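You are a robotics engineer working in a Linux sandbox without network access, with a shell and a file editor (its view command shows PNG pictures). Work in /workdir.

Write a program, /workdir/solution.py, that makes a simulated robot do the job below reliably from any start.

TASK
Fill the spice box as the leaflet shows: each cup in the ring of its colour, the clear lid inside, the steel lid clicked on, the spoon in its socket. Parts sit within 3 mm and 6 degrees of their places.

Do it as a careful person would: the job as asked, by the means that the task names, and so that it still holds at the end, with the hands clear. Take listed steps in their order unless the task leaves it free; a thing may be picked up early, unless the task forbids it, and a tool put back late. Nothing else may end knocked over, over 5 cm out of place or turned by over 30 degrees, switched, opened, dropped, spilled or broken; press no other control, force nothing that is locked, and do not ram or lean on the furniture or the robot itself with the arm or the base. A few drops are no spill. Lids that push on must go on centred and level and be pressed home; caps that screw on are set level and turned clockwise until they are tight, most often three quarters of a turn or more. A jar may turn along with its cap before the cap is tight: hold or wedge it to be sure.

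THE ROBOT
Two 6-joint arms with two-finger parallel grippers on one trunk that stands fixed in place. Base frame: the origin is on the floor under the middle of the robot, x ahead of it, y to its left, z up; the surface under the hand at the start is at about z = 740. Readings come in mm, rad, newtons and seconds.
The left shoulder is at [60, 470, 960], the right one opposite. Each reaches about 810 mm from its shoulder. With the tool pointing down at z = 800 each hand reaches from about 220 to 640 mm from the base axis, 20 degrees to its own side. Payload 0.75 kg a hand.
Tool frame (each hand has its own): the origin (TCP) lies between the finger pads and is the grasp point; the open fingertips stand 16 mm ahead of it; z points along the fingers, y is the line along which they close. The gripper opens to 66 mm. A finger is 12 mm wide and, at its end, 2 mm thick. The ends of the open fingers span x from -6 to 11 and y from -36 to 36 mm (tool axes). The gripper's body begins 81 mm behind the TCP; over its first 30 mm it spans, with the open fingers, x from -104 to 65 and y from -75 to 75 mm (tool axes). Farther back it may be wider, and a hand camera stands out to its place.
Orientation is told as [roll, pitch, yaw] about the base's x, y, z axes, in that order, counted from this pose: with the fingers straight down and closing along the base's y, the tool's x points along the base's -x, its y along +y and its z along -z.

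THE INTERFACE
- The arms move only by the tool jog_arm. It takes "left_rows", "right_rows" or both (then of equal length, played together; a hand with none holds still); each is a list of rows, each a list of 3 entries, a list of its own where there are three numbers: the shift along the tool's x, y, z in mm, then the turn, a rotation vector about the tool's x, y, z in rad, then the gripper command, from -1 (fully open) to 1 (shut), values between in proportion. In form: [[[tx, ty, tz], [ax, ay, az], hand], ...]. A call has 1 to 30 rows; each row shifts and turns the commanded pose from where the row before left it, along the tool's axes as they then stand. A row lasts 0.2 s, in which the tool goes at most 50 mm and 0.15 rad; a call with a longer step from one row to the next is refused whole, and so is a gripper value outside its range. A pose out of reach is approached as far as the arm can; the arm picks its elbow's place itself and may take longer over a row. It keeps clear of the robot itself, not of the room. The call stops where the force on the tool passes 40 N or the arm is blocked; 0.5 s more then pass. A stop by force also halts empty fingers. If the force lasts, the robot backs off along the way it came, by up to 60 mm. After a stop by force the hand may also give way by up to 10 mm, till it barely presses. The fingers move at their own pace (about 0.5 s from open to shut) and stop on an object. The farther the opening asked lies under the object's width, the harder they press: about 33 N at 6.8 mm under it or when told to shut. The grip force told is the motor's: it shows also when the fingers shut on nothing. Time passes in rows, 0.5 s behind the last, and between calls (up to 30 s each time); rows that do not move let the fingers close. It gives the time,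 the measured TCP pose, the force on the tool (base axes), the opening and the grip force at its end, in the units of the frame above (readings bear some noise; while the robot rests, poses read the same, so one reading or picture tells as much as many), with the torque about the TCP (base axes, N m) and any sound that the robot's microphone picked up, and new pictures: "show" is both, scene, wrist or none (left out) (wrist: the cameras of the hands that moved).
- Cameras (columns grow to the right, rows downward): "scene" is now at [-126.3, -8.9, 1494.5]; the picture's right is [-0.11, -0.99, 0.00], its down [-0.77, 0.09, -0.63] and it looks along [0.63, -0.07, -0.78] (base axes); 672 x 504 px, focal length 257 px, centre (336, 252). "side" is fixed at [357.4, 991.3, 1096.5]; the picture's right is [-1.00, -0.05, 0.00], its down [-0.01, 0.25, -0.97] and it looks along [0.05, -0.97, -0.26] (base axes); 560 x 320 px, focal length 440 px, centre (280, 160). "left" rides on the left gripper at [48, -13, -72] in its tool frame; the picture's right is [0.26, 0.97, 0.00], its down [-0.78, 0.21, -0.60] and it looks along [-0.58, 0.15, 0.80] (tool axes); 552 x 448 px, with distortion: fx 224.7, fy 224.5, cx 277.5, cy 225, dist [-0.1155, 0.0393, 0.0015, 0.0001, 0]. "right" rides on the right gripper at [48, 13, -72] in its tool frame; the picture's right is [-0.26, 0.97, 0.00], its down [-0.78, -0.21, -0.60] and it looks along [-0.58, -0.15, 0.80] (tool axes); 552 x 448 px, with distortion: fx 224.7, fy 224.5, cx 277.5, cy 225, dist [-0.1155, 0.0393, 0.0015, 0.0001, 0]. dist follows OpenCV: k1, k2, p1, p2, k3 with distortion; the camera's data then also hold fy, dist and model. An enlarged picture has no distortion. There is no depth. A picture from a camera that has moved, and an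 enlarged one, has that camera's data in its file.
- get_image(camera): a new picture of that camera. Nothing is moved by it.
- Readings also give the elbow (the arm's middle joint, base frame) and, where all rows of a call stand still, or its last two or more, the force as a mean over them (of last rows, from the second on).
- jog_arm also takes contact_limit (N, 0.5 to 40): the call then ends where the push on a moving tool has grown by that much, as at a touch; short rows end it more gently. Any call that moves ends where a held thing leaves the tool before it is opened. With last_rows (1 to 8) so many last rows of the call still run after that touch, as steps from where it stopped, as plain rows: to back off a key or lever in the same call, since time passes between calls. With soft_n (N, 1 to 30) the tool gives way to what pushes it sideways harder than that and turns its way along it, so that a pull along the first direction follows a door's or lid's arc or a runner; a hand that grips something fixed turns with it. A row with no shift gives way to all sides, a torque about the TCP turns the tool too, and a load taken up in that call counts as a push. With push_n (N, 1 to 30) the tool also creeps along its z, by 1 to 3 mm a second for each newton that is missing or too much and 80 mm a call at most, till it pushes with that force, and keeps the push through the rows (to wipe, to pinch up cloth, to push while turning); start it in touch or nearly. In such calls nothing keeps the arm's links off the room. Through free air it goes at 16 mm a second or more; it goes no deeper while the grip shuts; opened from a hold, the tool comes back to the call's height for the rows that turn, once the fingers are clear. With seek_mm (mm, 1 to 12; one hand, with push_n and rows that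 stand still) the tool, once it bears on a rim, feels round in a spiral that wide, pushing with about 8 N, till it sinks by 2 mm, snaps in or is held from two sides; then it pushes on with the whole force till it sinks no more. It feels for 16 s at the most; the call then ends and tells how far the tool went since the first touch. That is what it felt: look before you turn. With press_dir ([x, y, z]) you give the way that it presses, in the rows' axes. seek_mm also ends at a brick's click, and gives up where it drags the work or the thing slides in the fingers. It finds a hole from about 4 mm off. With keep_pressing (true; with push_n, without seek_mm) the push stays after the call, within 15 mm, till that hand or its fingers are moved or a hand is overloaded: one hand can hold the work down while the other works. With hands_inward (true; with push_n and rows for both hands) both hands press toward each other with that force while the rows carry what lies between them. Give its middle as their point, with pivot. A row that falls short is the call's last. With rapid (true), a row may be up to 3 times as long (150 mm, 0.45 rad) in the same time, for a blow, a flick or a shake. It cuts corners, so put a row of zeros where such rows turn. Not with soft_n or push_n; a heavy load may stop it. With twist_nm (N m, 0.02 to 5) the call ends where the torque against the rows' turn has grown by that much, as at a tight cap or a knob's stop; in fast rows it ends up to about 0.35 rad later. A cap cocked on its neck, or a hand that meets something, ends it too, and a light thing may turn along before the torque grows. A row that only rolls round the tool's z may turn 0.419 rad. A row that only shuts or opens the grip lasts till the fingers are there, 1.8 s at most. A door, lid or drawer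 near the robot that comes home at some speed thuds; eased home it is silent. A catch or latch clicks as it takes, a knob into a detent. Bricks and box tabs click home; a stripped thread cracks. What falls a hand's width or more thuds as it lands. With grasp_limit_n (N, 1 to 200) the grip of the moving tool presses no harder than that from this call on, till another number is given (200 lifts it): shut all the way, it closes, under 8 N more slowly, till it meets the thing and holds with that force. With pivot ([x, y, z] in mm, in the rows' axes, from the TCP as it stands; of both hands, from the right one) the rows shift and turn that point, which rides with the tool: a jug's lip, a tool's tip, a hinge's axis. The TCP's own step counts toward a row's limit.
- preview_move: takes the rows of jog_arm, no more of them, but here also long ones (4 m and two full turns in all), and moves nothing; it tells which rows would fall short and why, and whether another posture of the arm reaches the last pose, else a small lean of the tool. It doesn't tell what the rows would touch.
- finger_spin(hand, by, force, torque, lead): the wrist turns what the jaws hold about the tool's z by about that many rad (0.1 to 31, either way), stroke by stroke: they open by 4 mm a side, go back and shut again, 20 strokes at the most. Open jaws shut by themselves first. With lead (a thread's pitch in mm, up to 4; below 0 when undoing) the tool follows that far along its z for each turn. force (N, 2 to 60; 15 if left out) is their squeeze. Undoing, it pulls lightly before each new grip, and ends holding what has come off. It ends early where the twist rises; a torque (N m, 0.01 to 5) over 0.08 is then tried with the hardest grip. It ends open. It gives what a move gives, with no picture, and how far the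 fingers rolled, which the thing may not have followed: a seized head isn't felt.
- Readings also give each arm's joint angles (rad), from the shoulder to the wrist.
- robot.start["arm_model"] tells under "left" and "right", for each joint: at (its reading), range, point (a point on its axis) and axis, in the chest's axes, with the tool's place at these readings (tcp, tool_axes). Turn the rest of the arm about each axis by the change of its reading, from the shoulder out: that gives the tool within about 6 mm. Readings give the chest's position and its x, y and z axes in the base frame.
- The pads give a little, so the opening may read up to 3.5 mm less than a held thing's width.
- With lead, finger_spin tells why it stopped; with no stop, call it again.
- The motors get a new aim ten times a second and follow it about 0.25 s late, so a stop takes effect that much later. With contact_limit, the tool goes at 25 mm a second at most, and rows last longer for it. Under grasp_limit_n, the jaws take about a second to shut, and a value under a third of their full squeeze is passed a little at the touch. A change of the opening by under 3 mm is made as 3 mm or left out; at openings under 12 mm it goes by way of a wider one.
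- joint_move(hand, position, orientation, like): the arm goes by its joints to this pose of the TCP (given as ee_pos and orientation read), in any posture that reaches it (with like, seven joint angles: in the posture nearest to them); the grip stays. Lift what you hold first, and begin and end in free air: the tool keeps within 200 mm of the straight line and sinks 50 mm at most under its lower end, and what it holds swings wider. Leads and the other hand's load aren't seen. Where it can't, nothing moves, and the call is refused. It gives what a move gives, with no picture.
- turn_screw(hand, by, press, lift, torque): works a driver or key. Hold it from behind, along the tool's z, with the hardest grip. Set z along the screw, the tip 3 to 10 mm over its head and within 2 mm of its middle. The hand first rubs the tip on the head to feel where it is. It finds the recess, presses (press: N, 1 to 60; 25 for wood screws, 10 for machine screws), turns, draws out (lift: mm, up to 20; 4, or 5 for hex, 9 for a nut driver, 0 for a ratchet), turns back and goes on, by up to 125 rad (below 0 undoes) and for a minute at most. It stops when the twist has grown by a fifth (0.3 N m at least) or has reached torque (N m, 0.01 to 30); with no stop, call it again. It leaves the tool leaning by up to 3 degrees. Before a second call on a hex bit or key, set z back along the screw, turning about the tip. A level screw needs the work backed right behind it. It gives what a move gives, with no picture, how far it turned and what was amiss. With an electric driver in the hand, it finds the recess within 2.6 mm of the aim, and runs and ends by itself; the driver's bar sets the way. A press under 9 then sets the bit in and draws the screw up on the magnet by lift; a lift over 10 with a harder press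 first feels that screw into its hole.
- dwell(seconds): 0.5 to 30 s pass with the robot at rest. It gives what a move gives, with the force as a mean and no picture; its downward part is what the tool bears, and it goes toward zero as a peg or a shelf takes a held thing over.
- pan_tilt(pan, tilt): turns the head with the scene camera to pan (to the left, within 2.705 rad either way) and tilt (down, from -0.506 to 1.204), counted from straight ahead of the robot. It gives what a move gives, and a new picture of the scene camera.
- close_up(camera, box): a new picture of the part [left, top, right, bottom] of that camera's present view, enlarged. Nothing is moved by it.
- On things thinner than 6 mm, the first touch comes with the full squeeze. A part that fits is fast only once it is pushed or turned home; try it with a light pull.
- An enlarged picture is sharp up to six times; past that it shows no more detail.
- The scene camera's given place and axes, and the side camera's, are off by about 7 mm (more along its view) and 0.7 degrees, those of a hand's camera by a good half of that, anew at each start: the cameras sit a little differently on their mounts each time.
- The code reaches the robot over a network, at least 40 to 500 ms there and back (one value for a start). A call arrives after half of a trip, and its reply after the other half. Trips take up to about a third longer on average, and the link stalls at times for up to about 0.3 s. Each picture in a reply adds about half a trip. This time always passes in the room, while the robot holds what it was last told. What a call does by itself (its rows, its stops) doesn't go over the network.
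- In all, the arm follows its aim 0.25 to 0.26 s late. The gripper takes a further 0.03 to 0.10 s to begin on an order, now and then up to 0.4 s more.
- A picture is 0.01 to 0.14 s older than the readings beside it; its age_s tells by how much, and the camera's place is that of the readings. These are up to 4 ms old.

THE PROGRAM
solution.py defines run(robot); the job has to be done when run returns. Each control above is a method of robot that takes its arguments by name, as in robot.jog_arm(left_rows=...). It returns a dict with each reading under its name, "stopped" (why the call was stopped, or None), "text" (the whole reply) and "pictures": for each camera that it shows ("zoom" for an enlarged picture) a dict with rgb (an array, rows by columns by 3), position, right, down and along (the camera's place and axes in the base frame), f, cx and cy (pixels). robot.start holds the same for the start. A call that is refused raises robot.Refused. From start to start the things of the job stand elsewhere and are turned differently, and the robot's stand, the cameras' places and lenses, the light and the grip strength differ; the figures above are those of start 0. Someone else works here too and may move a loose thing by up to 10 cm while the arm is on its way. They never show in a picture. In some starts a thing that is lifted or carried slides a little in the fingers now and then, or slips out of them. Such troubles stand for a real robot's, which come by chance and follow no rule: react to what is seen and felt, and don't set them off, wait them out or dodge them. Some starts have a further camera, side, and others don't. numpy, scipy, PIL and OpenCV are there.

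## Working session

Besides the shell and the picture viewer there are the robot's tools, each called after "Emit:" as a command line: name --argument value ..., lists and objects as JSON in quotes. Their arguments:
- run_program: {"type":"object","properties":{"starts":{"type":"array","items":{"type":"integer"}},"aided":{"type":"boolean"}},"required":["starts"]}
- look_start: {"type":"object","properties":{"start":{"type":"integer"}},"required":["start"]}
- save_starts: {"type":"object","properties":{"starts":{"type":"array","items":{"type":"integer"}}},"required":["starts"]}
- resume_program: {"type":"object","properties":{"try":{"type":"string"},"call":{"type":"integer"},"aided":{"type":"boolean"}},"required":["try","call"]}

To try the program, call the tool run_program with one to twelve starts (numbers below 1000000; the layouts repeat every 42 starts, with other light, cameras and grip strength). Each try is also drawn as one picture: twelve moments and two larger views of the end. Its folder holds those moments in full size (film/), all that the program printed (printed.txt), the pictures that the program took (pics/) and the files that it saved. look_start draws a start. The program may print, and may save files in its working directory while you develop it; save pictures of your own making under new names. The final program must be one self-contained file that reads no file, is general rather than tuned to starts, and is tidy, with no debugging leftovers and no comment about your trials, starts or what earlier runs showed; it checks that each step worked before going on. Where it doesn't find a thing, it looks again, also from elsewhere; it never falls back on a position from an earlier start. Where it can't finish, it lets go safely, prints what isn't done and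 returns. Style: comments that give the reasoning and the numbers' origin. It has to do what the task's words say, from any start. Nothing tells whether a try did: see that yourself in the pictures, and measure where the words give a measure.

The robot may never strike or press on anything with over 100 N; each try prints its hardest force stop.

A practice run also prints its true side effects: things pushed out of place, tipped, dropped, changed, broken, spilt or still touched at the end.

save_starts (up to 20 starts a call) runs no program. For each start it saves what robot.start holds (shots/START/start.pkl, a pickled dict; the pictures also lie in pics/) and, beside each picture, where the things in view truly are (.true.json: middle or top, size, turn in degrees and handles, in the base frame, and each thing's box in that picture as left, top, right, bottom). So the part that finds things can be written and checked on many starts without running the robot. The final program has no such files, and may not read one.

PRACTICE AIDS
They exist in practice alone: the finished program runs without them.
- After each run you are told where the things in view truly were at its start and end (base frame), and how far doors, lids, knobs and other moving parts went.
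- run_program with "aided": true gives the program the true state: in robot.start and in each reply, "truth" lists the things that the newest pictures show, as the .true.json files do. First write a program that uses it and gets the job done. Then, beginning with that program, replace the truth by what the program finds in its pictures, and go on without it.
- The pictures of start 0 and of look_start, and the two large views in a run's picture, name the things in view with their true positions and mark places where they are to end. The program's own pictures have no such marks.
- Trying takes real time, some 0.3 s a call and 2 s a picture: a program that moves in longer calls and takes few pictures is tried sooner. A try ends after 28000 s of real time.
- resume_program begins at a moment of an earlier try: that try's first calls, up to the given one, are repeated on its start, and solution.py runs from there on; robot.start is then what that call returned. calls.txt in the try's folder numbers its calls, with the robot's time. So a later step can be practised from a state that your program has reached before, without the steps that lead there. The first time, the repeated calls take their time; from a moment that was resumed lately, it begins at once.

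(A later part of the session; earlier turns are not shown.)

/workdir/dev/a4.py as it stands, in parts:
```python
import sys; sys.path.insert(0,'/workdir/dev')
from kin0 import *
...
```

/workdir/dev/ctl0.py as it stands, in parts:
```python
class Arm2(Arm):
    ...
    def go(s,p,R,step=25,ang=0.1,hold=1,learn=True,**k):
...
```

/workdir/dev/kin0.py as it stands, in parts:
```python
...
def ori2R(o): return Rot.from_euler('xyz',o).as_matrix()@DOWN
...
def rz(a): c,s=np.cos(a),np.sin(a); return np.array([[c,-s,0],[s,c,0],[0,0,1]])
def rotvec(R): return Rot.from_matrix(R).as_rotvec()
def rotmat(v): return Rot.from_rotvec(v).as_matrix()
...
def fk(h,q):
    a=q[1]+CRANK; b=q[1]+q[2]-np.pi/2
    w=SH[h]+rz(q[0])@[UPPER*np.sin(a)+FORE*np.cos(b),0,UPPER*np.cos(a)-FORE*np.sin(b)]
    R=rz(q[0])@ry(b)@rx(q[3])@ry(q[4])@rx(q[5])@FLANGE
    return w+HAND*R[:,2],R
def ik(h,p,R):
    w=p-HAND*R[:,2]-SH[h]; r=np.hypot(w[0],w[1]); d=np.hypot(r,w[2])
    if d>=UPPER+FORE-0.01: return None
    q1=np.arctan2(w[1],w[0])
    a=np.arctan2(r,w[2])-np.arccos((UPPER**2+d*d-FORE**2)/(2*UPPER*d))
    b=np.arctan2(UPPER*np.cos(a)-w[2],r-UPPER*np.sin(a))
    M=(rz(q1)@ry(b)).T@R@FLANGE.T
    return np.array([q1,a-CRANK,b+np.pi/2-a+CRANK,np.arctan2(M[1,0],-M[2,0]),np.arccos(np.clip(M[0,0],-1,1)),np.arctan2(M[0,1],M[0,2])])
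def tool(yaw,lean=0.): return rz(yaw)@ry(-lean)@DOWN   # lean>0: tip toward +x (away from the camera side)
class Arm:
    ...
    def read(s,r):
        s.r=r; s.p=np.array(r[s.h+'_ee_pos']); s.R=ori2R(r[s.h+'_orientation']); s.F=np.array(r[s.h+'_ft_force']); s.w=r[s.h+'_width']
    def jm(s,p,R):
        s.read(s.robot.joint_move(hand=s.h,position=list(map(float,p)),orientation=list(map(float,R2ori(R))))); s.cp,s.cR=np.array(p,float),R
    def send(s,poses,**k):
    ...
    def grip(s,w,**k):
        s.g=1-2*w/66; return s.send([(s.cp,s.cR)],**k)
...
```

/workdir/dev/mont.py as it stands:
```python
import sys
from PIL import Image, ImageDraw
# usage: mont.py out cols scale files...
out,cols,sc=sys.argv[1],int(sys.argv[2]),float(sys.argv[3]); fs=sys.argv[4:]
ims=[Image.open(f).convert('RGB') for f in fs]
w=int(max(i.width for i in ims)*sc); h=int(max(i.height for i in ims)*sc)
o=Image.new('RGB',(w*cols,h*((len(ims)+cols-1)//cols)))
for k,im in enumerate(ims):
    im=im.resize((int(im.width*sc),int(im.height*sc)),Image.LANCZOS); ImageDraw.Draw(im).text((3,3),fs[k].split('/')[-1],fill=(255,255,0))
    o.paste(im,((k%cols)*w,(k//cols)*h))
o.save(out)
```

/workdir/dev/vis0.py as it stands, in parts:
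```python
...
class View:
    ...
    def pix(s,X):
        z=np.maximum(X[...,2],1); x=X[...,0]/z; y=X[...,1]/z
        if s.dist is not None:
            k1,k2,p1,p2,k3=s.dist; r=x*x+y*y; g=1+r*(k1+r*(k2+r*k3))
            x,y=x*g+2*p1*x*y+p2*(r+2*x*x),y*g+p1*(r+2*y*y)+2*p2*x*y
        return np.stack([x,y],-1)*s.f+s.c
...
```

View /workdir/pics/m.png

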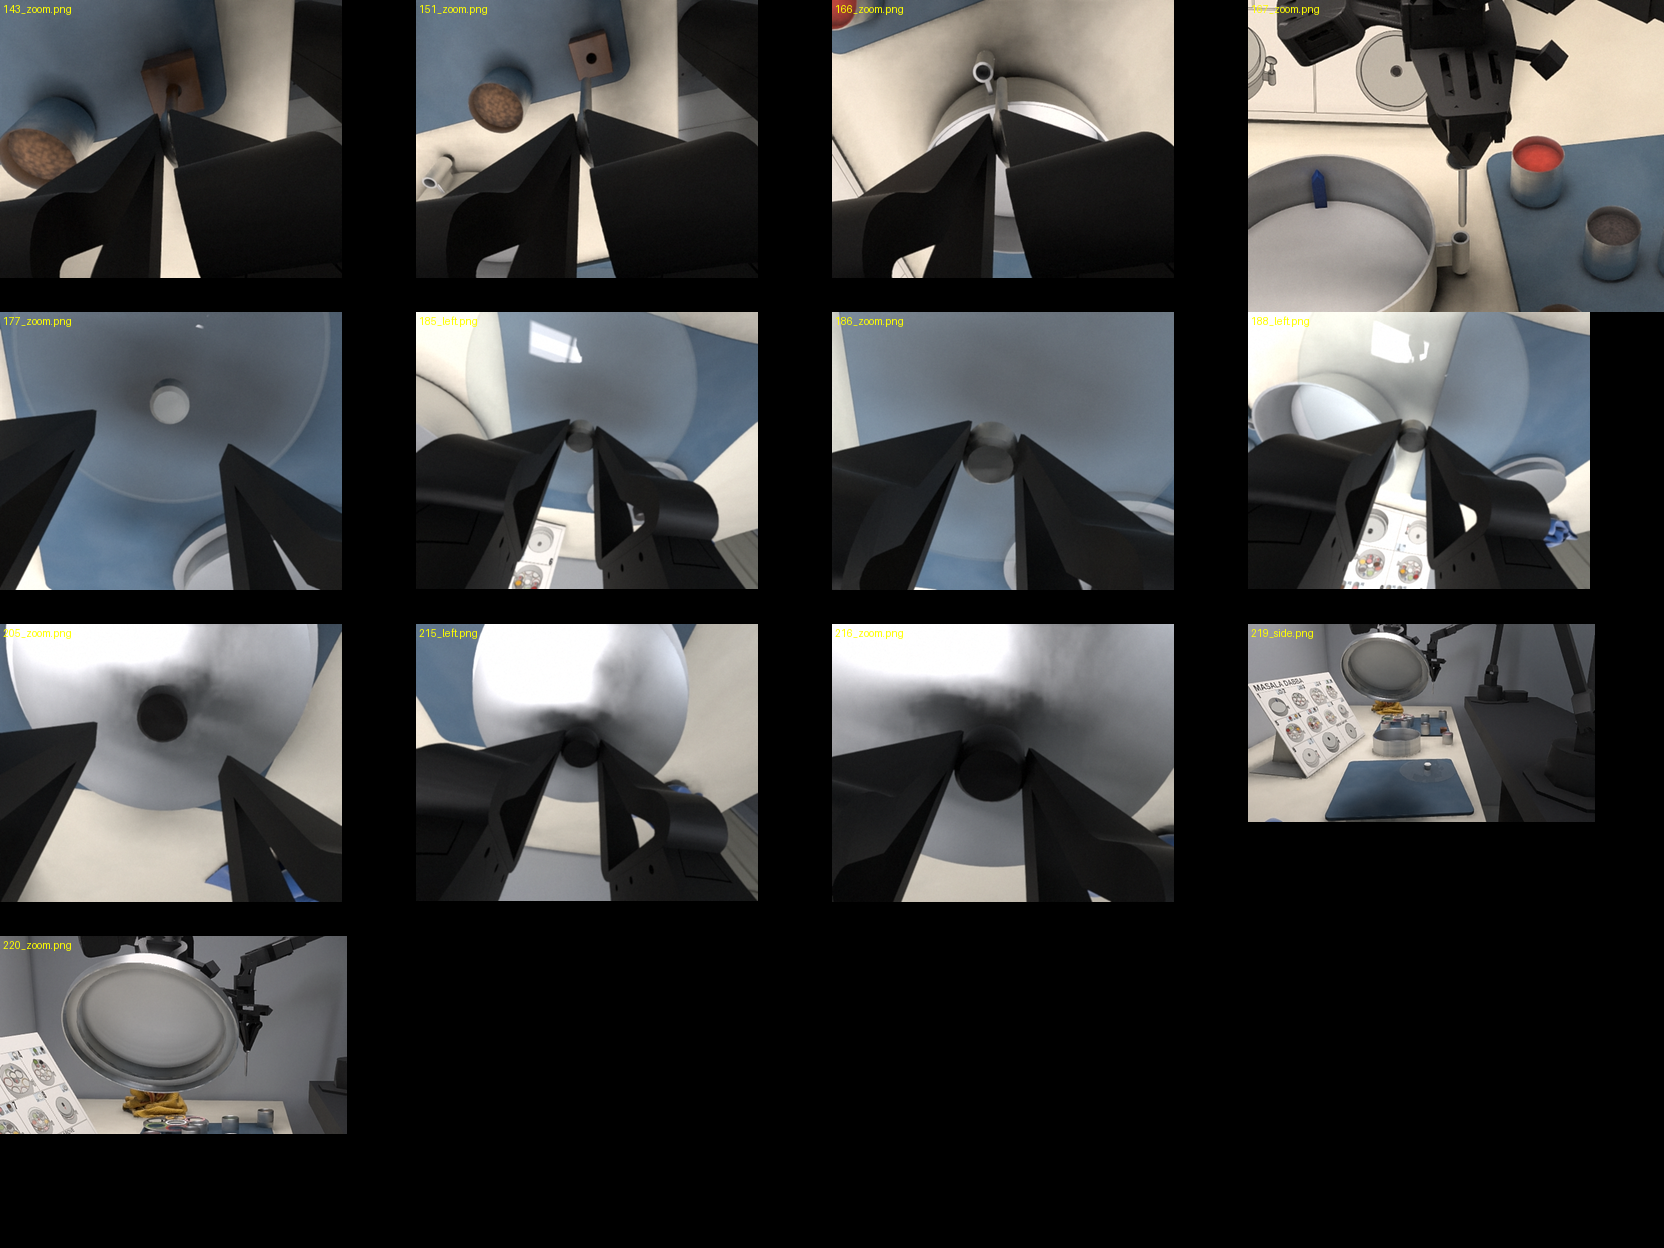

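```bash
cd /workdir; cat dev/kin0.py dev/ctl0.py > solution.py; cat >> solution.py <<'E'
def run(robot):
    T={t['name']:t for t in robot.start['truth']}
    A=Arm2(robot,'right'); D=[]; t0=time.time()
    H=np.array(T['cup holder']['centre']); yaw=np.radians(T['cup holder']['yaw']+90)
    A.jm([450,-100,880],tool(0.6)); q0=ik('right',A.cp,A.cR); S=[]
    rng=np.random.default_rng(1); amp=np.array([1.5,4,4,2,3,2])*1e-3
    x=np.zeros(6); d=np.ones(6)
    for i in range(48):
        d=np.where(abs(x)>6*amp,-np.sign(x),np.where(rng.random(6)<0.06,-d,d)); x=x+d*amp*rng.uniform(0.4,1.6,6)
        P=fk('right',q0+x); r=A.send([P]*(1 if i<24 else 3))
        S.append((x.copy(),A.q-q0,np.delete(r['right_joint angles'],2)-q0,A.F,r['right_wrist_torque'],A.p,P[0]))
    print('48 calls',time.time()-t0,A.r['t']); t0=time.time()
    def shot(a,tag,box=None):
        r=robot.get_image(camera=a.h) if box is None else robot.close_up(camera=a.h,box=box)
        D.append(dict(tag=tag,h=a.h,pic=list(r['pictures'].values())[0],p=a.p,R=a.R,w=a.w,cp=a.cp,cR=a.cR))
    A.grip(36); G=H+rz(yaw)@[0,28,0]; R=tool(yaw)
    A.go([G[0],G[1],810],R); A.go([G[0],G[1],800],R); A.go([G[0],G[1],771],R,step=10); A.grip(0); print(A); shot(A,'g')
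    for z in (785,800,830,860):
        A.go([G[0],G[1],z],R,step=8); print(A); t0=time.time(); shot(A,'h'); print('pic',time.time()-t0)
    t0=time.time(); A.read(robot.dwell(seconds=10)); print('dwell',time.time()-t0,A); shot(A,'h')
    A.go([G[0],G[1],771],R,step=8); A.grip(36); A.go([G[0],G[1],860],R)
    pickle.dump((D,S,q0),open('data.pkl','wb'))
E
```

```text
(no output)
```

Emit:
run_program --starts '[0,14]' --aided true

```text
start 0: the program ran to its end; ended at 81 s after 68 calls; force stops 0; side effects: none; picture: runs/007_start0/film.png
truly, at the start (base frame, mm): spice box middle [490.0, 18.0, 768.0], turned -90.0 degrees; cup holder middle [533.0, -332.0, 759.0], turned -87.0 degrees; salt cup middle [401.0, -227.0, 770.0], turned -87.0 degrees; turmeric cup middle [309.0, -391.0, 770.0], turned -176.0 degrees; mustard seed cup middle [480.0, -190.0, 770.0], turned 95.0 degrees; fennel cup middle [394.0, -304.0, 770.0], turned -87.0 degrees; chilli powder cup middle [562.0, -145.0, 770.0], turned -87.0 degrees; cumin cup middle [390.0, -135.0, 770.0], turned -38.0 degrees; rock salt cup middle [300.0, -35.0, 761.0], turned -112.0 degrees; clear inner lid middle [373.0, 235.0, 759.0], turned -83.0 degrees; spice spoon middle [312.0, -151.0, 791.0], turned -87.0 degrees; spice box lid middle [505.0, 378.0, 774.0], turned -83.0 degrees; spice board middle [453.0, -270.0, 755.0], turned -87.0 degrees; lid board middle [442.0, 310.0, 744.0], turned -83.0 degrees
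truly, at the end (base frame, mm): spice box middle [490.0, 18.0, 768.0], turned -90.0 degrees; cup holder middle [533.0, -332.0, 759.0], turned -85.0 degrees; salt cup middle [401.0, -227.0, 770.0], turned -87.0 degrees; turmeric cup middle [309.0, -391.0, 770.0], turned -176.0 degrees; mustard seed cup middle [480.0, -190.0, 770.0], turned 95.0 degrees; fennel cup middle [394.0, -304.0, 770.0], turned -87.0 degrees; chilli powder cup middle [562.0, -145.0, 770.0], turned -87.0 degrees; cumin cup middle [390.0, -135.0, 770.0], turned -38.0 degrees; rock salt cup middle [300.0, -35.0, 761.0], turned -112.0 degrees; clear inner lid middle [373.0, 235.0, 759.0], turned -83.0 degrees; spice spoon middle [312.0, -151.0, 791.0], turned -87.0 degrees; spice box lid middle [505.0, 378.0, 774.0], turned -83.0 degrees; spice board middle [453.0, -270.0, 755.0], turned -87.0 degrees; yellow t-shirt middle [633.0, -591.0, 772.0], its own corners (two of the hem, then the upper outer ends) [[554.0, -595.0, 741.0], [626.0, -587.0, 741.0], [682.0, -689.0, 741.0], [578.0, -514.0, 741.0]], the middle of its top edge [717.0, -614.0, 745.0], 21% lying open; lid board middle [442.0, 310.0, 744.0], turned -83.0 degrees; spice box leaflet middle [773.0, 67.0, 873.0], turned -99.0 degrees
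48 calls 46.481494426727295 50.5
t=57.6 p=[ 530.9 -302.4  771.3] o=[0.003 0.002 0.056] cmd=[ 534.1 -302.7  776. ] F=[1.3 1.1 5.1] w=13.5 g=32.9
t=59.0 p=[ 530.  -303.3  780.6] o=[0.    0.008 0.056] cmd=[ 542.7 -301.9  804.5] F=[ 0.5  0.3 -5.5] w=12.6 g=33.9
pic 0.71748948097229
t=60.6 p=[ 531.8 -304.4  800.3] o=[-0.002  0.004  0.047] cmd=[ 543.2 -302.5  824. ] F=[ 0.5  0.5 -5. ] w=12.6 g=33.4
pic 0.8484430313110352
t=62.4 p=[ 531.8 -304.   830.5] o=[ 0.002 -0.003  0.052] cmd=[ 540.4 -299.6  853.9] F=[ 1.2  0.5 -5. ] w=12.6 g=33.5
pic 0.8447306156158447
t=64.2 p=[ 530.7 -304.8  859.3] o=[-0.002  0.     0.054] cmd=[ 539.1 -301.   883.5] F=[-0.3  0.2 -4.9] w=12.6 g=33.2
pic 1.0028910636901855
dwell 15.254643201828003 t=74.9 p=[ 532.6 -303.9  862.9] o=[ 0.    -0.009  0.054] cmd=[ 539.1 -301.   883.5] F=[ 1.1  0.2 -3.7] w=12.6 g=32.8

start 14: the program ran to its end; ended at 96 s after 68 calls; force stops 0; side effects: none; picture: runs/007_start14/film.png
truly, at the start (base frame, mm): spice box middle [503.0, 27.0, 768.0], turned -88.0 degrees; cup holder middle [575.0, -337.0, 759.0], turned -92.0 degrees; salt cup middle [400.0, -220.0, 770.0], turned -90.0 degrees; turmeric cup middle [299.0, -355.0, 770.0], turned -85.0 degrees; mustard seed cup middle [409.0, -144.0, 770.0], turned 53.0 degrees; fennel cup middle [390.0, -297.0, 770.0], turned -90.0 degrees; chilli powder cup middle [598.0, -164.0, 770.0], turned 174.0 degrees; cumin cup middle [334.0, -224.0, 770.0], turned 128.0 degrees; rock salt cup middle [321.0, -47.0, 761.0], turned 101.0 degrees; clear inner lid middle [379.0, 238.0, 759.0], turned -88.0 degrees; spice spoon middle [315.0, -140.0, 791.0], turned -90.0 degrees; spice box lid middle [522.0, 370.0, 774.0], turned -88.0 degrees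; lid board middle [454.0, 307.0, 744.0], turned -88.0 degrees; spice board middle [450.0, -265.0, 755.0], turned -90.0 degrees
truly, at the end (base frame, mm): spice box middle [503.0, 27.0, 768.0], turned -88.0 degrees; cup holder middle [570.0, -337.0, 759.0], turned -91.0 degrees; salt cup middle [400.0, -220.0, 770.0], turned -90.0 degrees; turmeric cup middle [299.0, -355.0, 770.0], turned -85.0 degrees; mustard seed cup middle [409.0, -144.0, 770.0], turned 53.0 degrees; fennel cup middle [390.0, -297.0, 770.0], turned -90.0 degrees; chilli powder cup middle [598.0, -164.0, 770.0], turned 174.0 degrees; cumin cup middle [334.0, -224.0, 770.0], turned 128.0 degrees; rock salt cup middle [321.0, -47.0, 761.0], turned 101.0 degrees; clear inner lid middle [379.0, 238.0, 759.0], turned -88.0 degrees; spice spoon middle [315.0, -140.0, 791.0], turned -90.0 degrees; spice box lid middle [522.0, 370.0, 774.0], turned -88.0 degrees; spice board middle [450.0, -265.0, 755.0], turned -90.0 degrees; yellow t-shirt middle [633.0, -591.0, 772.0], its own corners (two of the hem, then the upper outer ends) [[554.0, -595.0, 741.0], [626.0, -587.0, 741.0], [682.0, -689.0, 741.0], [578.0, -514.0, 741.0]], the middle of its top edge [717.0, -614.0, 745.0], 21% lying open; lid board middle [454.0, 307.0, 744.0], turned -88.0 degrees; spice box leaflet middle [787.0, 16.0, 873.0], turned -82.0 degrees
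48 calls 58.47028923034668 59.7
t=68.3 p=[ 570.8 -310.9  765.9] o=[-0.005  0.017 -0.035] cmd=[ 576.4 -310.8  773.5] F=[-5.2 -1.6  3.9] w=11.4 g=32.7
t=70.5 p=[ 573.3 -309.8  778.5] o=[-0.007  0.021 -0.036] cmd=[ 584.8 -304.5  805.8] F=[-0.8 -0.5 -5. ] w=11.4 g=32.7
pic 1.2381317615509033
t=72.8 p=[ 577.9 -308.1  801.6] o=[ 0.003 -0.007 -0.032] cmd=[ 585.7 -306.2  826.2] F=[ 7.   1.7 -3.3] w=11.4 g=32.6
pic 1.155681848526001
t=75.1 p=[ 574.8 -309.4  829. ] o=[ 0.002 -0.003 -0.037] cmd=[ 585.4 -308.1  857. ] F=[-0.4  0.9 -5.1] w=11.4 g=32.3
pic 1.572371482849121
t=77.3 p=[ 576.6 -308.6  859.6] o=[-0.     0.004 -0.037] cmd=[ 584.3 -305.4  888.2] F=[-0.6  0.7 -4.4] w=11.4 g=33.2
pic 1.5327129364013672
dwell 20.611875295639038 t=88.6 p=[ 578.4 -307.6  864.2] o=[ 0.004 -0.005 -0.035] cmd=[ 584.3 -305.4  888.2] F=[ 0.9 -0.7 -3.6] w=11.4 g=32.9
```

```bash
cd /workdir; ls -d runs/*; python3 dev/mont.py pics/m.png 6 0.45 $(for d in $(ls -d runs/* | tail -2); do ls $d/pics/*.png | tail -n +5; done); python3 -c "import matplotlib; print(matplotlib.__version__)"
```

```text
runs/002_start0
runs/003_start0
runs/004_start0
runs/005_start0
runs/006_start0
runs/007_start0
runs/007_start14Traceback (most recent call last):
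  File "<string>", line 1, in <module>
    import matplotlib; print(matplotlib.__version__)
    ^^^^^^^^^^^^^^^^^
ModuleNotFoundError: No module named 'matplotlib'
```

View /workdir/pics/m.png

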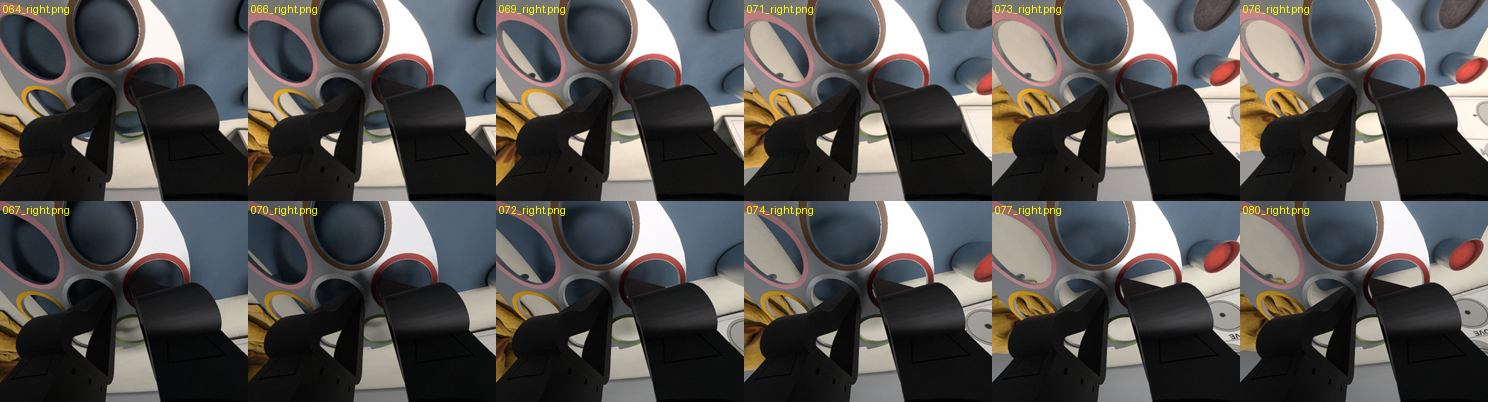

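```bash
cd /workdir; cat > dev/a5.py <<'E'
import sys; sys.path.insert(0,'/workdir/dev')
from kin0 import *
import cv2
im=np.full((6*150,1600,3),255,np.uint8)
for c,run in enumerate(('007_start0','007_start14')):
    D,S,q0=pickle.load(open(f'runs/{run}/data.pkl','rb'))
    X=np.array([s[0] for s in S]); Y=np.array([s[1] for s in S]); Z=np.array([s[2] for s in S])
    for j in range(6):
        lo=min(X[:,j].min(),Y[:,j].min(),Z[:,j].min()); hi=max(X[:,j].max(),Y[:,j].max(),Z[:,j].max())
        for A,col in ((X,(0,0,0)),(Y,(0,0,255)),(Z,(255,0,0))):
            pts=np.c_[c*800+20+np.arange(48)*16,j*150+145-(A[:,j]-lo)/(hi-lo)*135].astype(np.int32); cv2.polylines(im,[pts],False,col,1,cv2.LINE_AA)
        cv2.putText(im,f'j{j} range {1e3*(hi-lo):.0f} mrad',(c*800+5,j*150+15),0,0.45,(0,120,0))
cv2.imwrite('pics/m.png',im)
E
python3 dev/a5.py
```

```text
(no output)
```

View /workdir/pics/m.png

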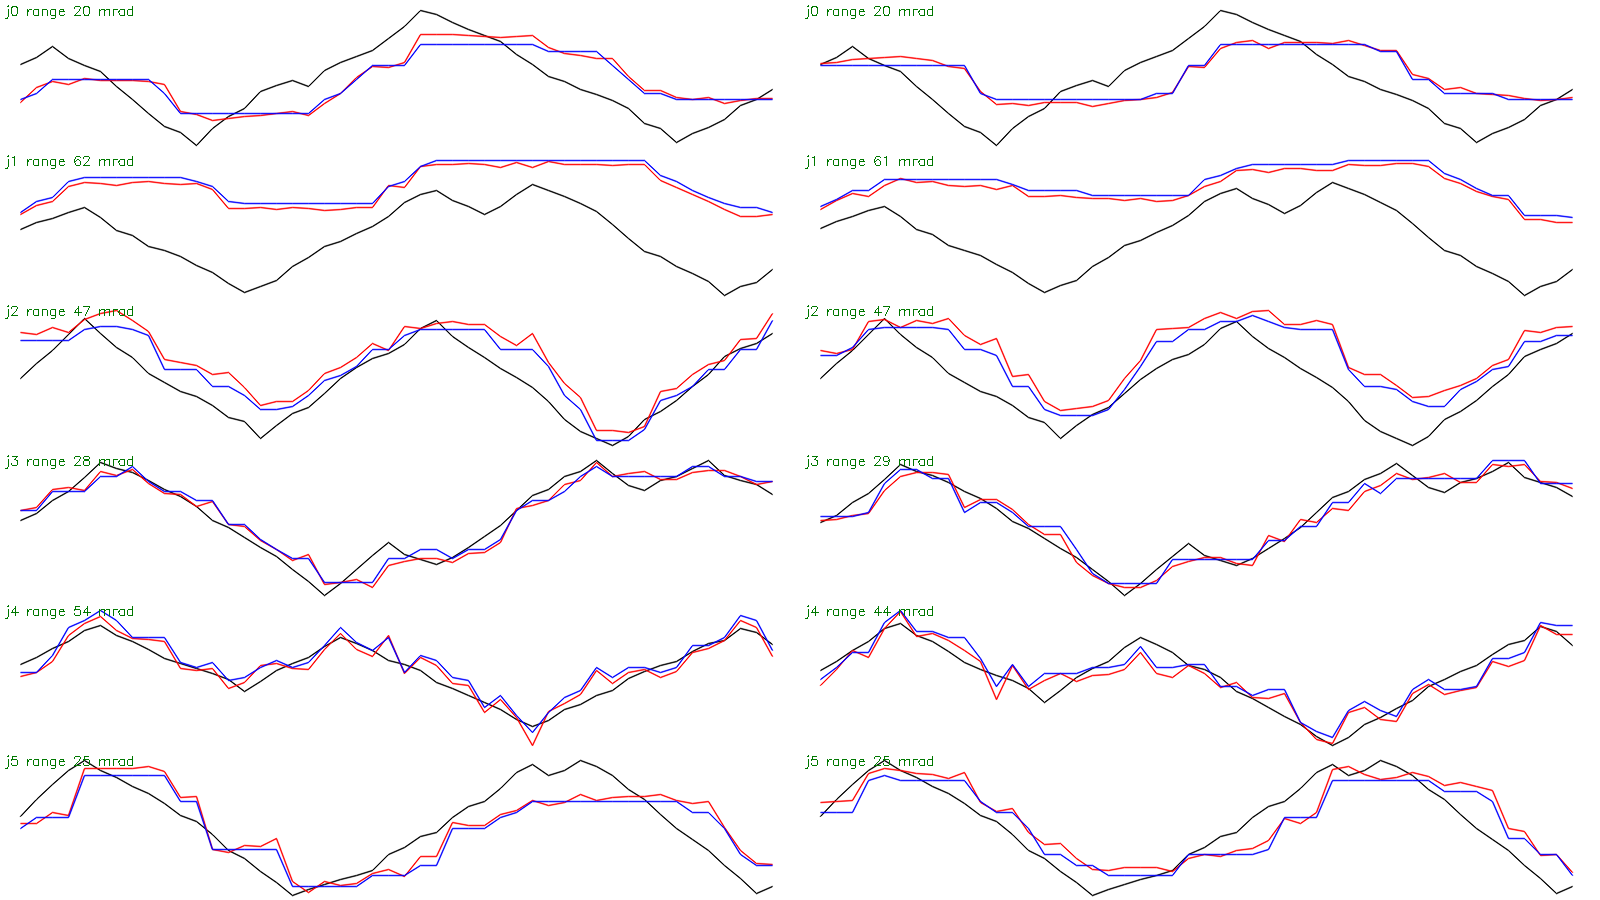

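```bash
cd /workdir; cat > dev/a6.py <<'E'
import sys; sys.path.insert(0,'/workdir/dev')
from kin0 import *
np.set_printoptions(precision=2,suppress=True,linewidth=170)
def jac(q):
    p,R=fk('right',q); return np.array([np.r_[(fk('right',q+e*1e-5)[0]-p)/1e3,rotvec(fk('right',q+e*1e-5)[1]@R.T)]/1e-5 for e in np.eye(6)]).T
for run in ('007_start0','007_start14'):
    D,S,q0=pickle.load(open(f'runs/{run}/data.pkl','rb'))
    X=np.array([s[0] for s in S]); Y=np.array([s[1] for s in S]); Z=np.array([s[2] for s in S]); J=jac(q0)
    tau=np.array([J.T@np.r_[s[3],s[4]] for s in S]); L=(X-Y)*1e3
    print(run,'q0',q0)
    for j in range(6):
        A=np.c_[L,np.ones(len(L))]; c=np.linalg.lstsq(A,tau[:,j],rcond=None)[0]
        print(' tau',j,'range',np.percentile(tau[:,j],[5,95]),'coef Nm/rad',c[:6]*1e3,c[6].round(2),'res',(tau[:,j]-A@c).std().round(3),' lag',np.percentile(L[:,j],[5,50,95]))
    for j,o in ((4,[1,2]),(3,[0,5]),(2,[1])):
        A=np.c_[L[:,o],np.ones(len(L))]; c=np.linalg.lstsq(A,L[:,j],rcond=None)[0]; print(' lag',j,c,(L[:,j]-A@c).std(),L[:,j].std())
E
python3 dev/a6.py; python3 - <<'E'
import cv2,numpy as np,pickle
D,_,_=pickle.load(open('/workdir/runs/006_start0/data.pkl','rb'))
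F=[d for d in D if d['tag']=='fing']
print([(d['h'],d['w'],d['pic']['rgb'].shape,d['pic']['f'],d['pic']['cx'],d['pic']['cy']) for d in F[:4]])
g=lambda d:((d['pic']['rgb'][...,::-1]/255.)**0.6*255).astype(np.uint8)
cv2.imwrite('/workdir/pics/m.png',np.vstack([np.hstack([g(F[i]) for i in (0,4,8)]),np.hstack([g(F[i]) for i in (1,5,13)])]))
E
```

```text
007_start0 q0 [0.76 0.73 1.06 0.   1.36 0.16]
 tau 0 range [-0.36  0.47] coef Nm/rad [-36.     6.69  -2.66 -38.19   0.93  -0.41] 0.12 res 0.234  lag [-5.89  0.02  4.92]
 tau 1 range [-0.95  1.61] coef Nm/rad [  -3.21  -37.42 -119.19  -23.08 -111.27   17.69] -1.66 res 0.391  lag [-38.58 -22.14  -7.63]
 tau 2 range [-2.79  2.58] coef Nm/rad [ -22.14   71.47 -219.12  -45.85 -285.32    9.84] -0.29 res 0.549  lag [-15.38  -7.     0.79]
 tau 3 range [-0.17  0.17] coef Nm/rad [-12.32   2.5    1.61 -21.48   0.26  -7.79] 0.07 res 0.093  lag [-3.43 -0.1   3.34]
 tau 4 range [-2.45  1.82] coef Nm/rad [ -18.05   83.38 -138.95  -29.26 -201.61   -1.15] 0.56 res 0.315  lag [-6.87 -1.58  5.04]
 tau 5 range [-0.09  0.1 ] coef Nm/rad [ 0.31 -0.34 -1.36 -7.2  -0.41 -9.57] -0.01 res 0.032  lag [-7.04  0.85  6.69]
 lag 4 [ 0.02 -0.21 -1.75] 3.9031543391171883 4.0585836263735775
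 lag 3 [-0.11  0.1   0.  ] 2.17744194773028 2.248317698164118
 lag 2 [-0.04 -8.16] 5.0829732519836535 5.101684757628292
007_start14 q0 [0.76 0.73 1.06 0.   1.36 0.16]
 tau 0 range [-0.59  0.51] coef Nm/rad [ -7.32  -2.47   1.44 -53.93  -9.25 -10.4 ] -0.04 res 0.273  lag [-6.74 -0.94  5.8 ]
 tau 1 range [-1.43  1.91] coef Nm/rad [  15.81  -65.87 -101.15   67.11  -89.19   22.51] -2.19 res 0.37  lag [-39.33 -20.99  -6.58]
 tau 2 range [-2.58  2.44] coef Nm/rad [  39.77   13.71 -161.37  148.97 -243.28   22.03] -1.27 res 0.602  lag [-20.1   -9.51  -1.45]
 tau 3 range [-0.2   0.21] coef Nm/rad [ -4.32  -3.47   2.3  -24.57   0.21  -7.62] -0.05 res 0.102  lag [-2.84  0.35  3.64]
 tau 4 range [-2.49  1.9 ] coef Nm/rad [  29.96   45.13  -99.34   95.13 -176.96   11.36] -0.08 res 0.395  lag [-6.8   0.37  7.69]
 tau 5 range [-0.09  0.12] coef Nm/rad [ 0.17 -2.47  0.77 -6.63  2.13 -8.12] -0.03 res 0.037  lag [-7.08 -2.01  6.19]
 lag 4 [0.01 0.08 1.77] 4.461505310732741 4.490233276964292
 lag 3 [-0.03  0.15  0.51] 1.9091466819926535 1.9936641492247078
 lag 2 [ 0.02 -9.49] 5.808854074188127 5.815429444080999
[('right', 66.0, (448, 552, 3), 224.7, 277.5, 225.0), ('right', 66.0, (449, 552, 3), 417.0, 279.1, 272.9), ('left', 66.0, (448, 552, 3), 224.7, 277.5, 225.0), ('left', 66.0, (449, 552, 3), 417.0, 279.1, 272.9)]
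```

View /workdir/pics/m.png

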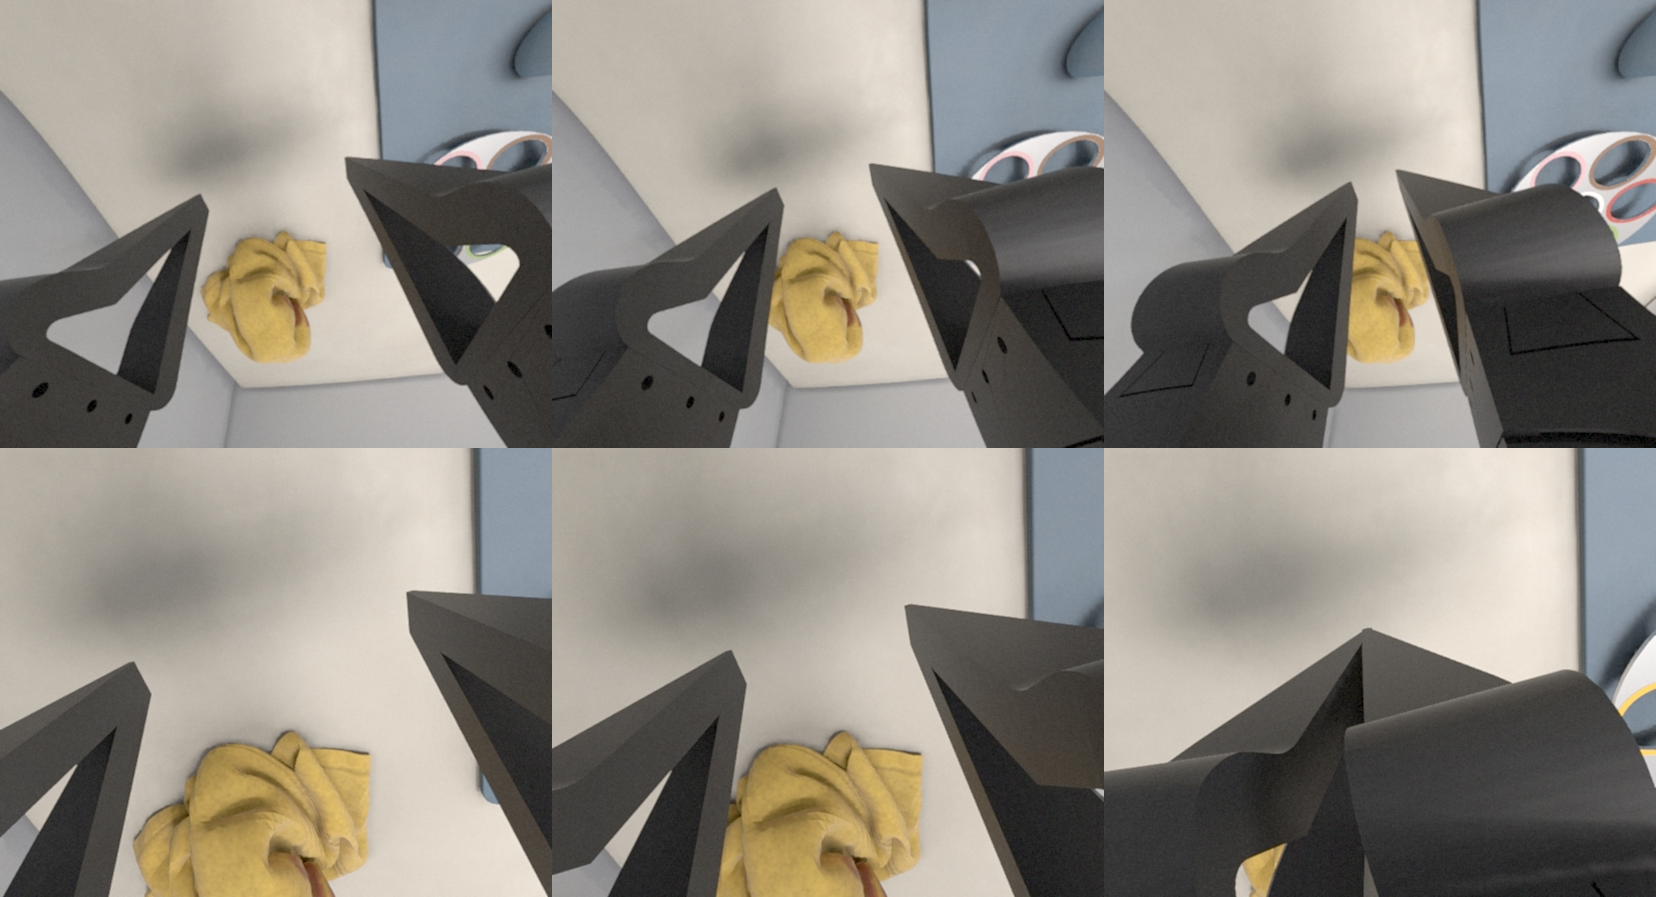

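```bash
cd /workdir; cat > dev/a7.py <<'E'
import sys; sys.path.insert(0,'/workdir/dev')
from vis0 import *
from scipy.optimize import least_squares
np.set_printoptions(precision=2,suppress=True,linewidth=170)
D,_,_=pickle.load(open('runs/006_start0/data.pkl','rb'))
for h in ('right','left'):
    print(h,'mount',np.mean([d['R'].T@(d['pic']['position']-d['p']) for d in D if d['h']==h],0).round(3).tolist(),np.mean([d['R'].T@View(d['pic']).R for d in D if d['h']==h],0).T.round(4).tolist())
F=[d for d in D if d['tag']=='fing' and d['h']=='right']
Rm=np.mean([d['R'].T@View(d['pic']).R for d in F],0); Rm=rotmat(np.radians([0,.15,0]))@Rm; pm=np.array([48,13,-72])+[-1.8,1.35,-2.4]
def tri(obs):
    def res(X): return np.concatenate([View(F[i]['pic']).pix((np.array([X[0],s*(X[1]+F[i]['w']/2),X[2]])+[0,X[3],0]-pm)@Rm)-uv for i,s,uv in obs])
    r=least_squares(res,[0,0,0,0]); return r.x,abs(r.fun).max().round(1)
print('tip +x inner',tri([(1,-1,(133,214)),(1,1,(406,144)),(3,-1,(178,202)),(3,1,(353,157))]))
print('tip -x inner',tri([(1,-1,(150.5,246)),(1,1,(409,184)),(3,-1,(194,236)),(3,1,(360,197))]))
print([ (i,F[i]['w']) for i in range(len(F))])
print('base -x',tri([(0,-1,(168,400)),(0,1,(452,378)),(2,-1,(204,398)),(2,1,(400,384))]))
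g=lambda d,b,s:cv2.resize(((d['pic']['rgb'][b[1]:b[3],b[0]:b[2],::-1]/255.)**0.7*255).astype(np.uint8),None,fx=s,fy=s,interpolation=cv2.INTER_CUBIC)
T={}
for d in D: T.setdefault(d['tag'],[]).append(d)
cv2.imwrite('pics/m.png',np.hstack([g(T['cupring'][1],(150,50,390,330),2.2),g(T['cup'][2],(160,60,400,340),2.2),g(T['socket'][0],(200,50,340,213),3.78)[:616]]))
E
python3 dev/a7.py
```

```text
right mount [48.458, 12.431, -73.424] [[-0.2566, 0.9665, -0.0004], [-0.776, -0.2062, -0.596], [-0.5762, -0.1526, 0.803]]
left mount [48.374, -13.529, -72.604] [[0.2553, 0.9669, -0.0001], [-0.7762, 0.2049, -0.5963], [-0.5765, 0.1523, 0.8028]]
tip +x inner (array([ 7.53,  0.55, 17.81,  0.07]), np.float64(1.1))
tip -x inner (array([-2.72,  0.59, 18.15,  0.07]), np.float64(0.9))
[(0, 66.0), (1, 66.0), (2, 42.0), (3, 42.0), (4, 20.1), (5, 20.1), (6, 0.0), (7, 0.0)]
base -x (array([-21.2 ,   5.27, -56.1 ,   1.45]), np.float64(2.1))
```

View /workdir/pics/m.png

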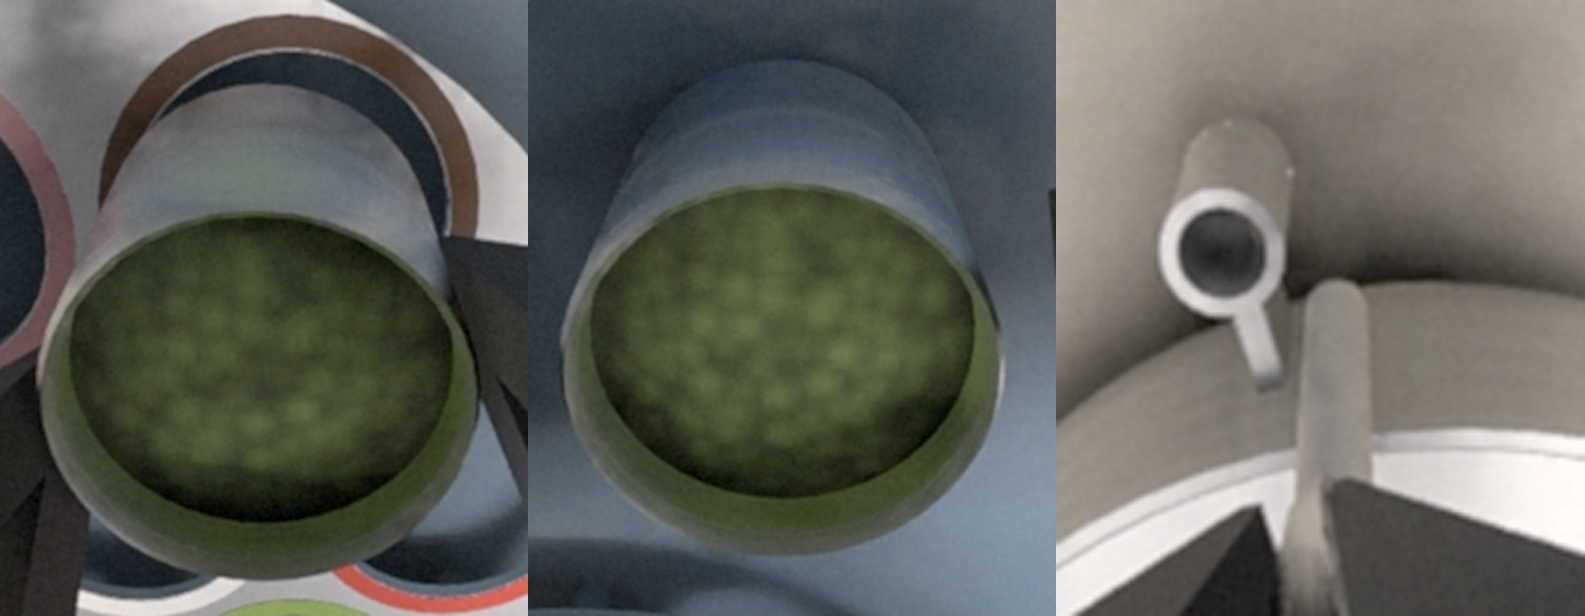

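```bash
cd /workdir
cat dev/kin0.py > solution.py; cat >> solution.py <<'E'
def run(robot):
    L,A=Arm(robot,'left'),Arm(robot,'right'); D={'start':robot.start}
    A.jm([330,-520,980],tool(-0.2)); L.jm([330,520,980],tool(0.2))
    r=robot.pan_tilt(pan=0,tilt=0.9); c=r['pictures']['scene']; D['full']=c
    for n,(y0,y1) in (('R',(-560,190)),('L',(-200,560))):
        d=np.array([(x,y,z) for x in(220,720) for y in(y0,y1) for z in(740,800)])-c['position']
        u=c['cx']+c['f']*(d@c['right'])/(d@c['along']); v=c['cy']+c['f']*(d@c['down'])/(d@c['along'])
        r=robot.close_up(camera='scene',box=[float(u.min()),float(v.min()),float(u.max()),float(v.max())]); D[n]=r['pictures']['zoom']; D['truth'+n]=r.get('truth')
    D['hand']=[robot.get_image(camera=h)['pictures'][h] for h in('left','right')]
    pickle.dump(D,open('data.pkl','wb'))
E
python3 - <<'E'
import sys; sys.path.insert(0,'/workdir/dev')
from vis0 import *
for h in('left','right'):
    P=[];Q=[]
    for s in range(20):
        d=pickle.load(open(f'/workdir/shots/{s}/start.pkl','rb')); R=ori2R(d[h+'_orientation']); v=View(d['pictures'][h])
        P.append(R.T@(v.p-d[h+'_ee_pos'])); Q.append(R.T@v.R); 
        assert abs(v.f[0]-224.7)<.1
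    print(h,np.mean(P,0).round(2),np.std(P,0).round(2),np.mean(Q,0).T.round(4).tolist())
E
```

```text
left [ 48.37 -12.93 -72.63] [0.64 0.65 0.14] [[0.2557, 0.9668, -0.0001], [-0.7757, 0.2051, -0.5968], [-0.577, 0.1527, 0.8024]]
right [ 48.34  12.68 -73.43] [0.4  0.44 0.25] [[-0.2564, 0.9666, -0.0001], [-0.7755, -0.2058, -0.5969], [-0.577, -0.1529, 0.8023]]
```

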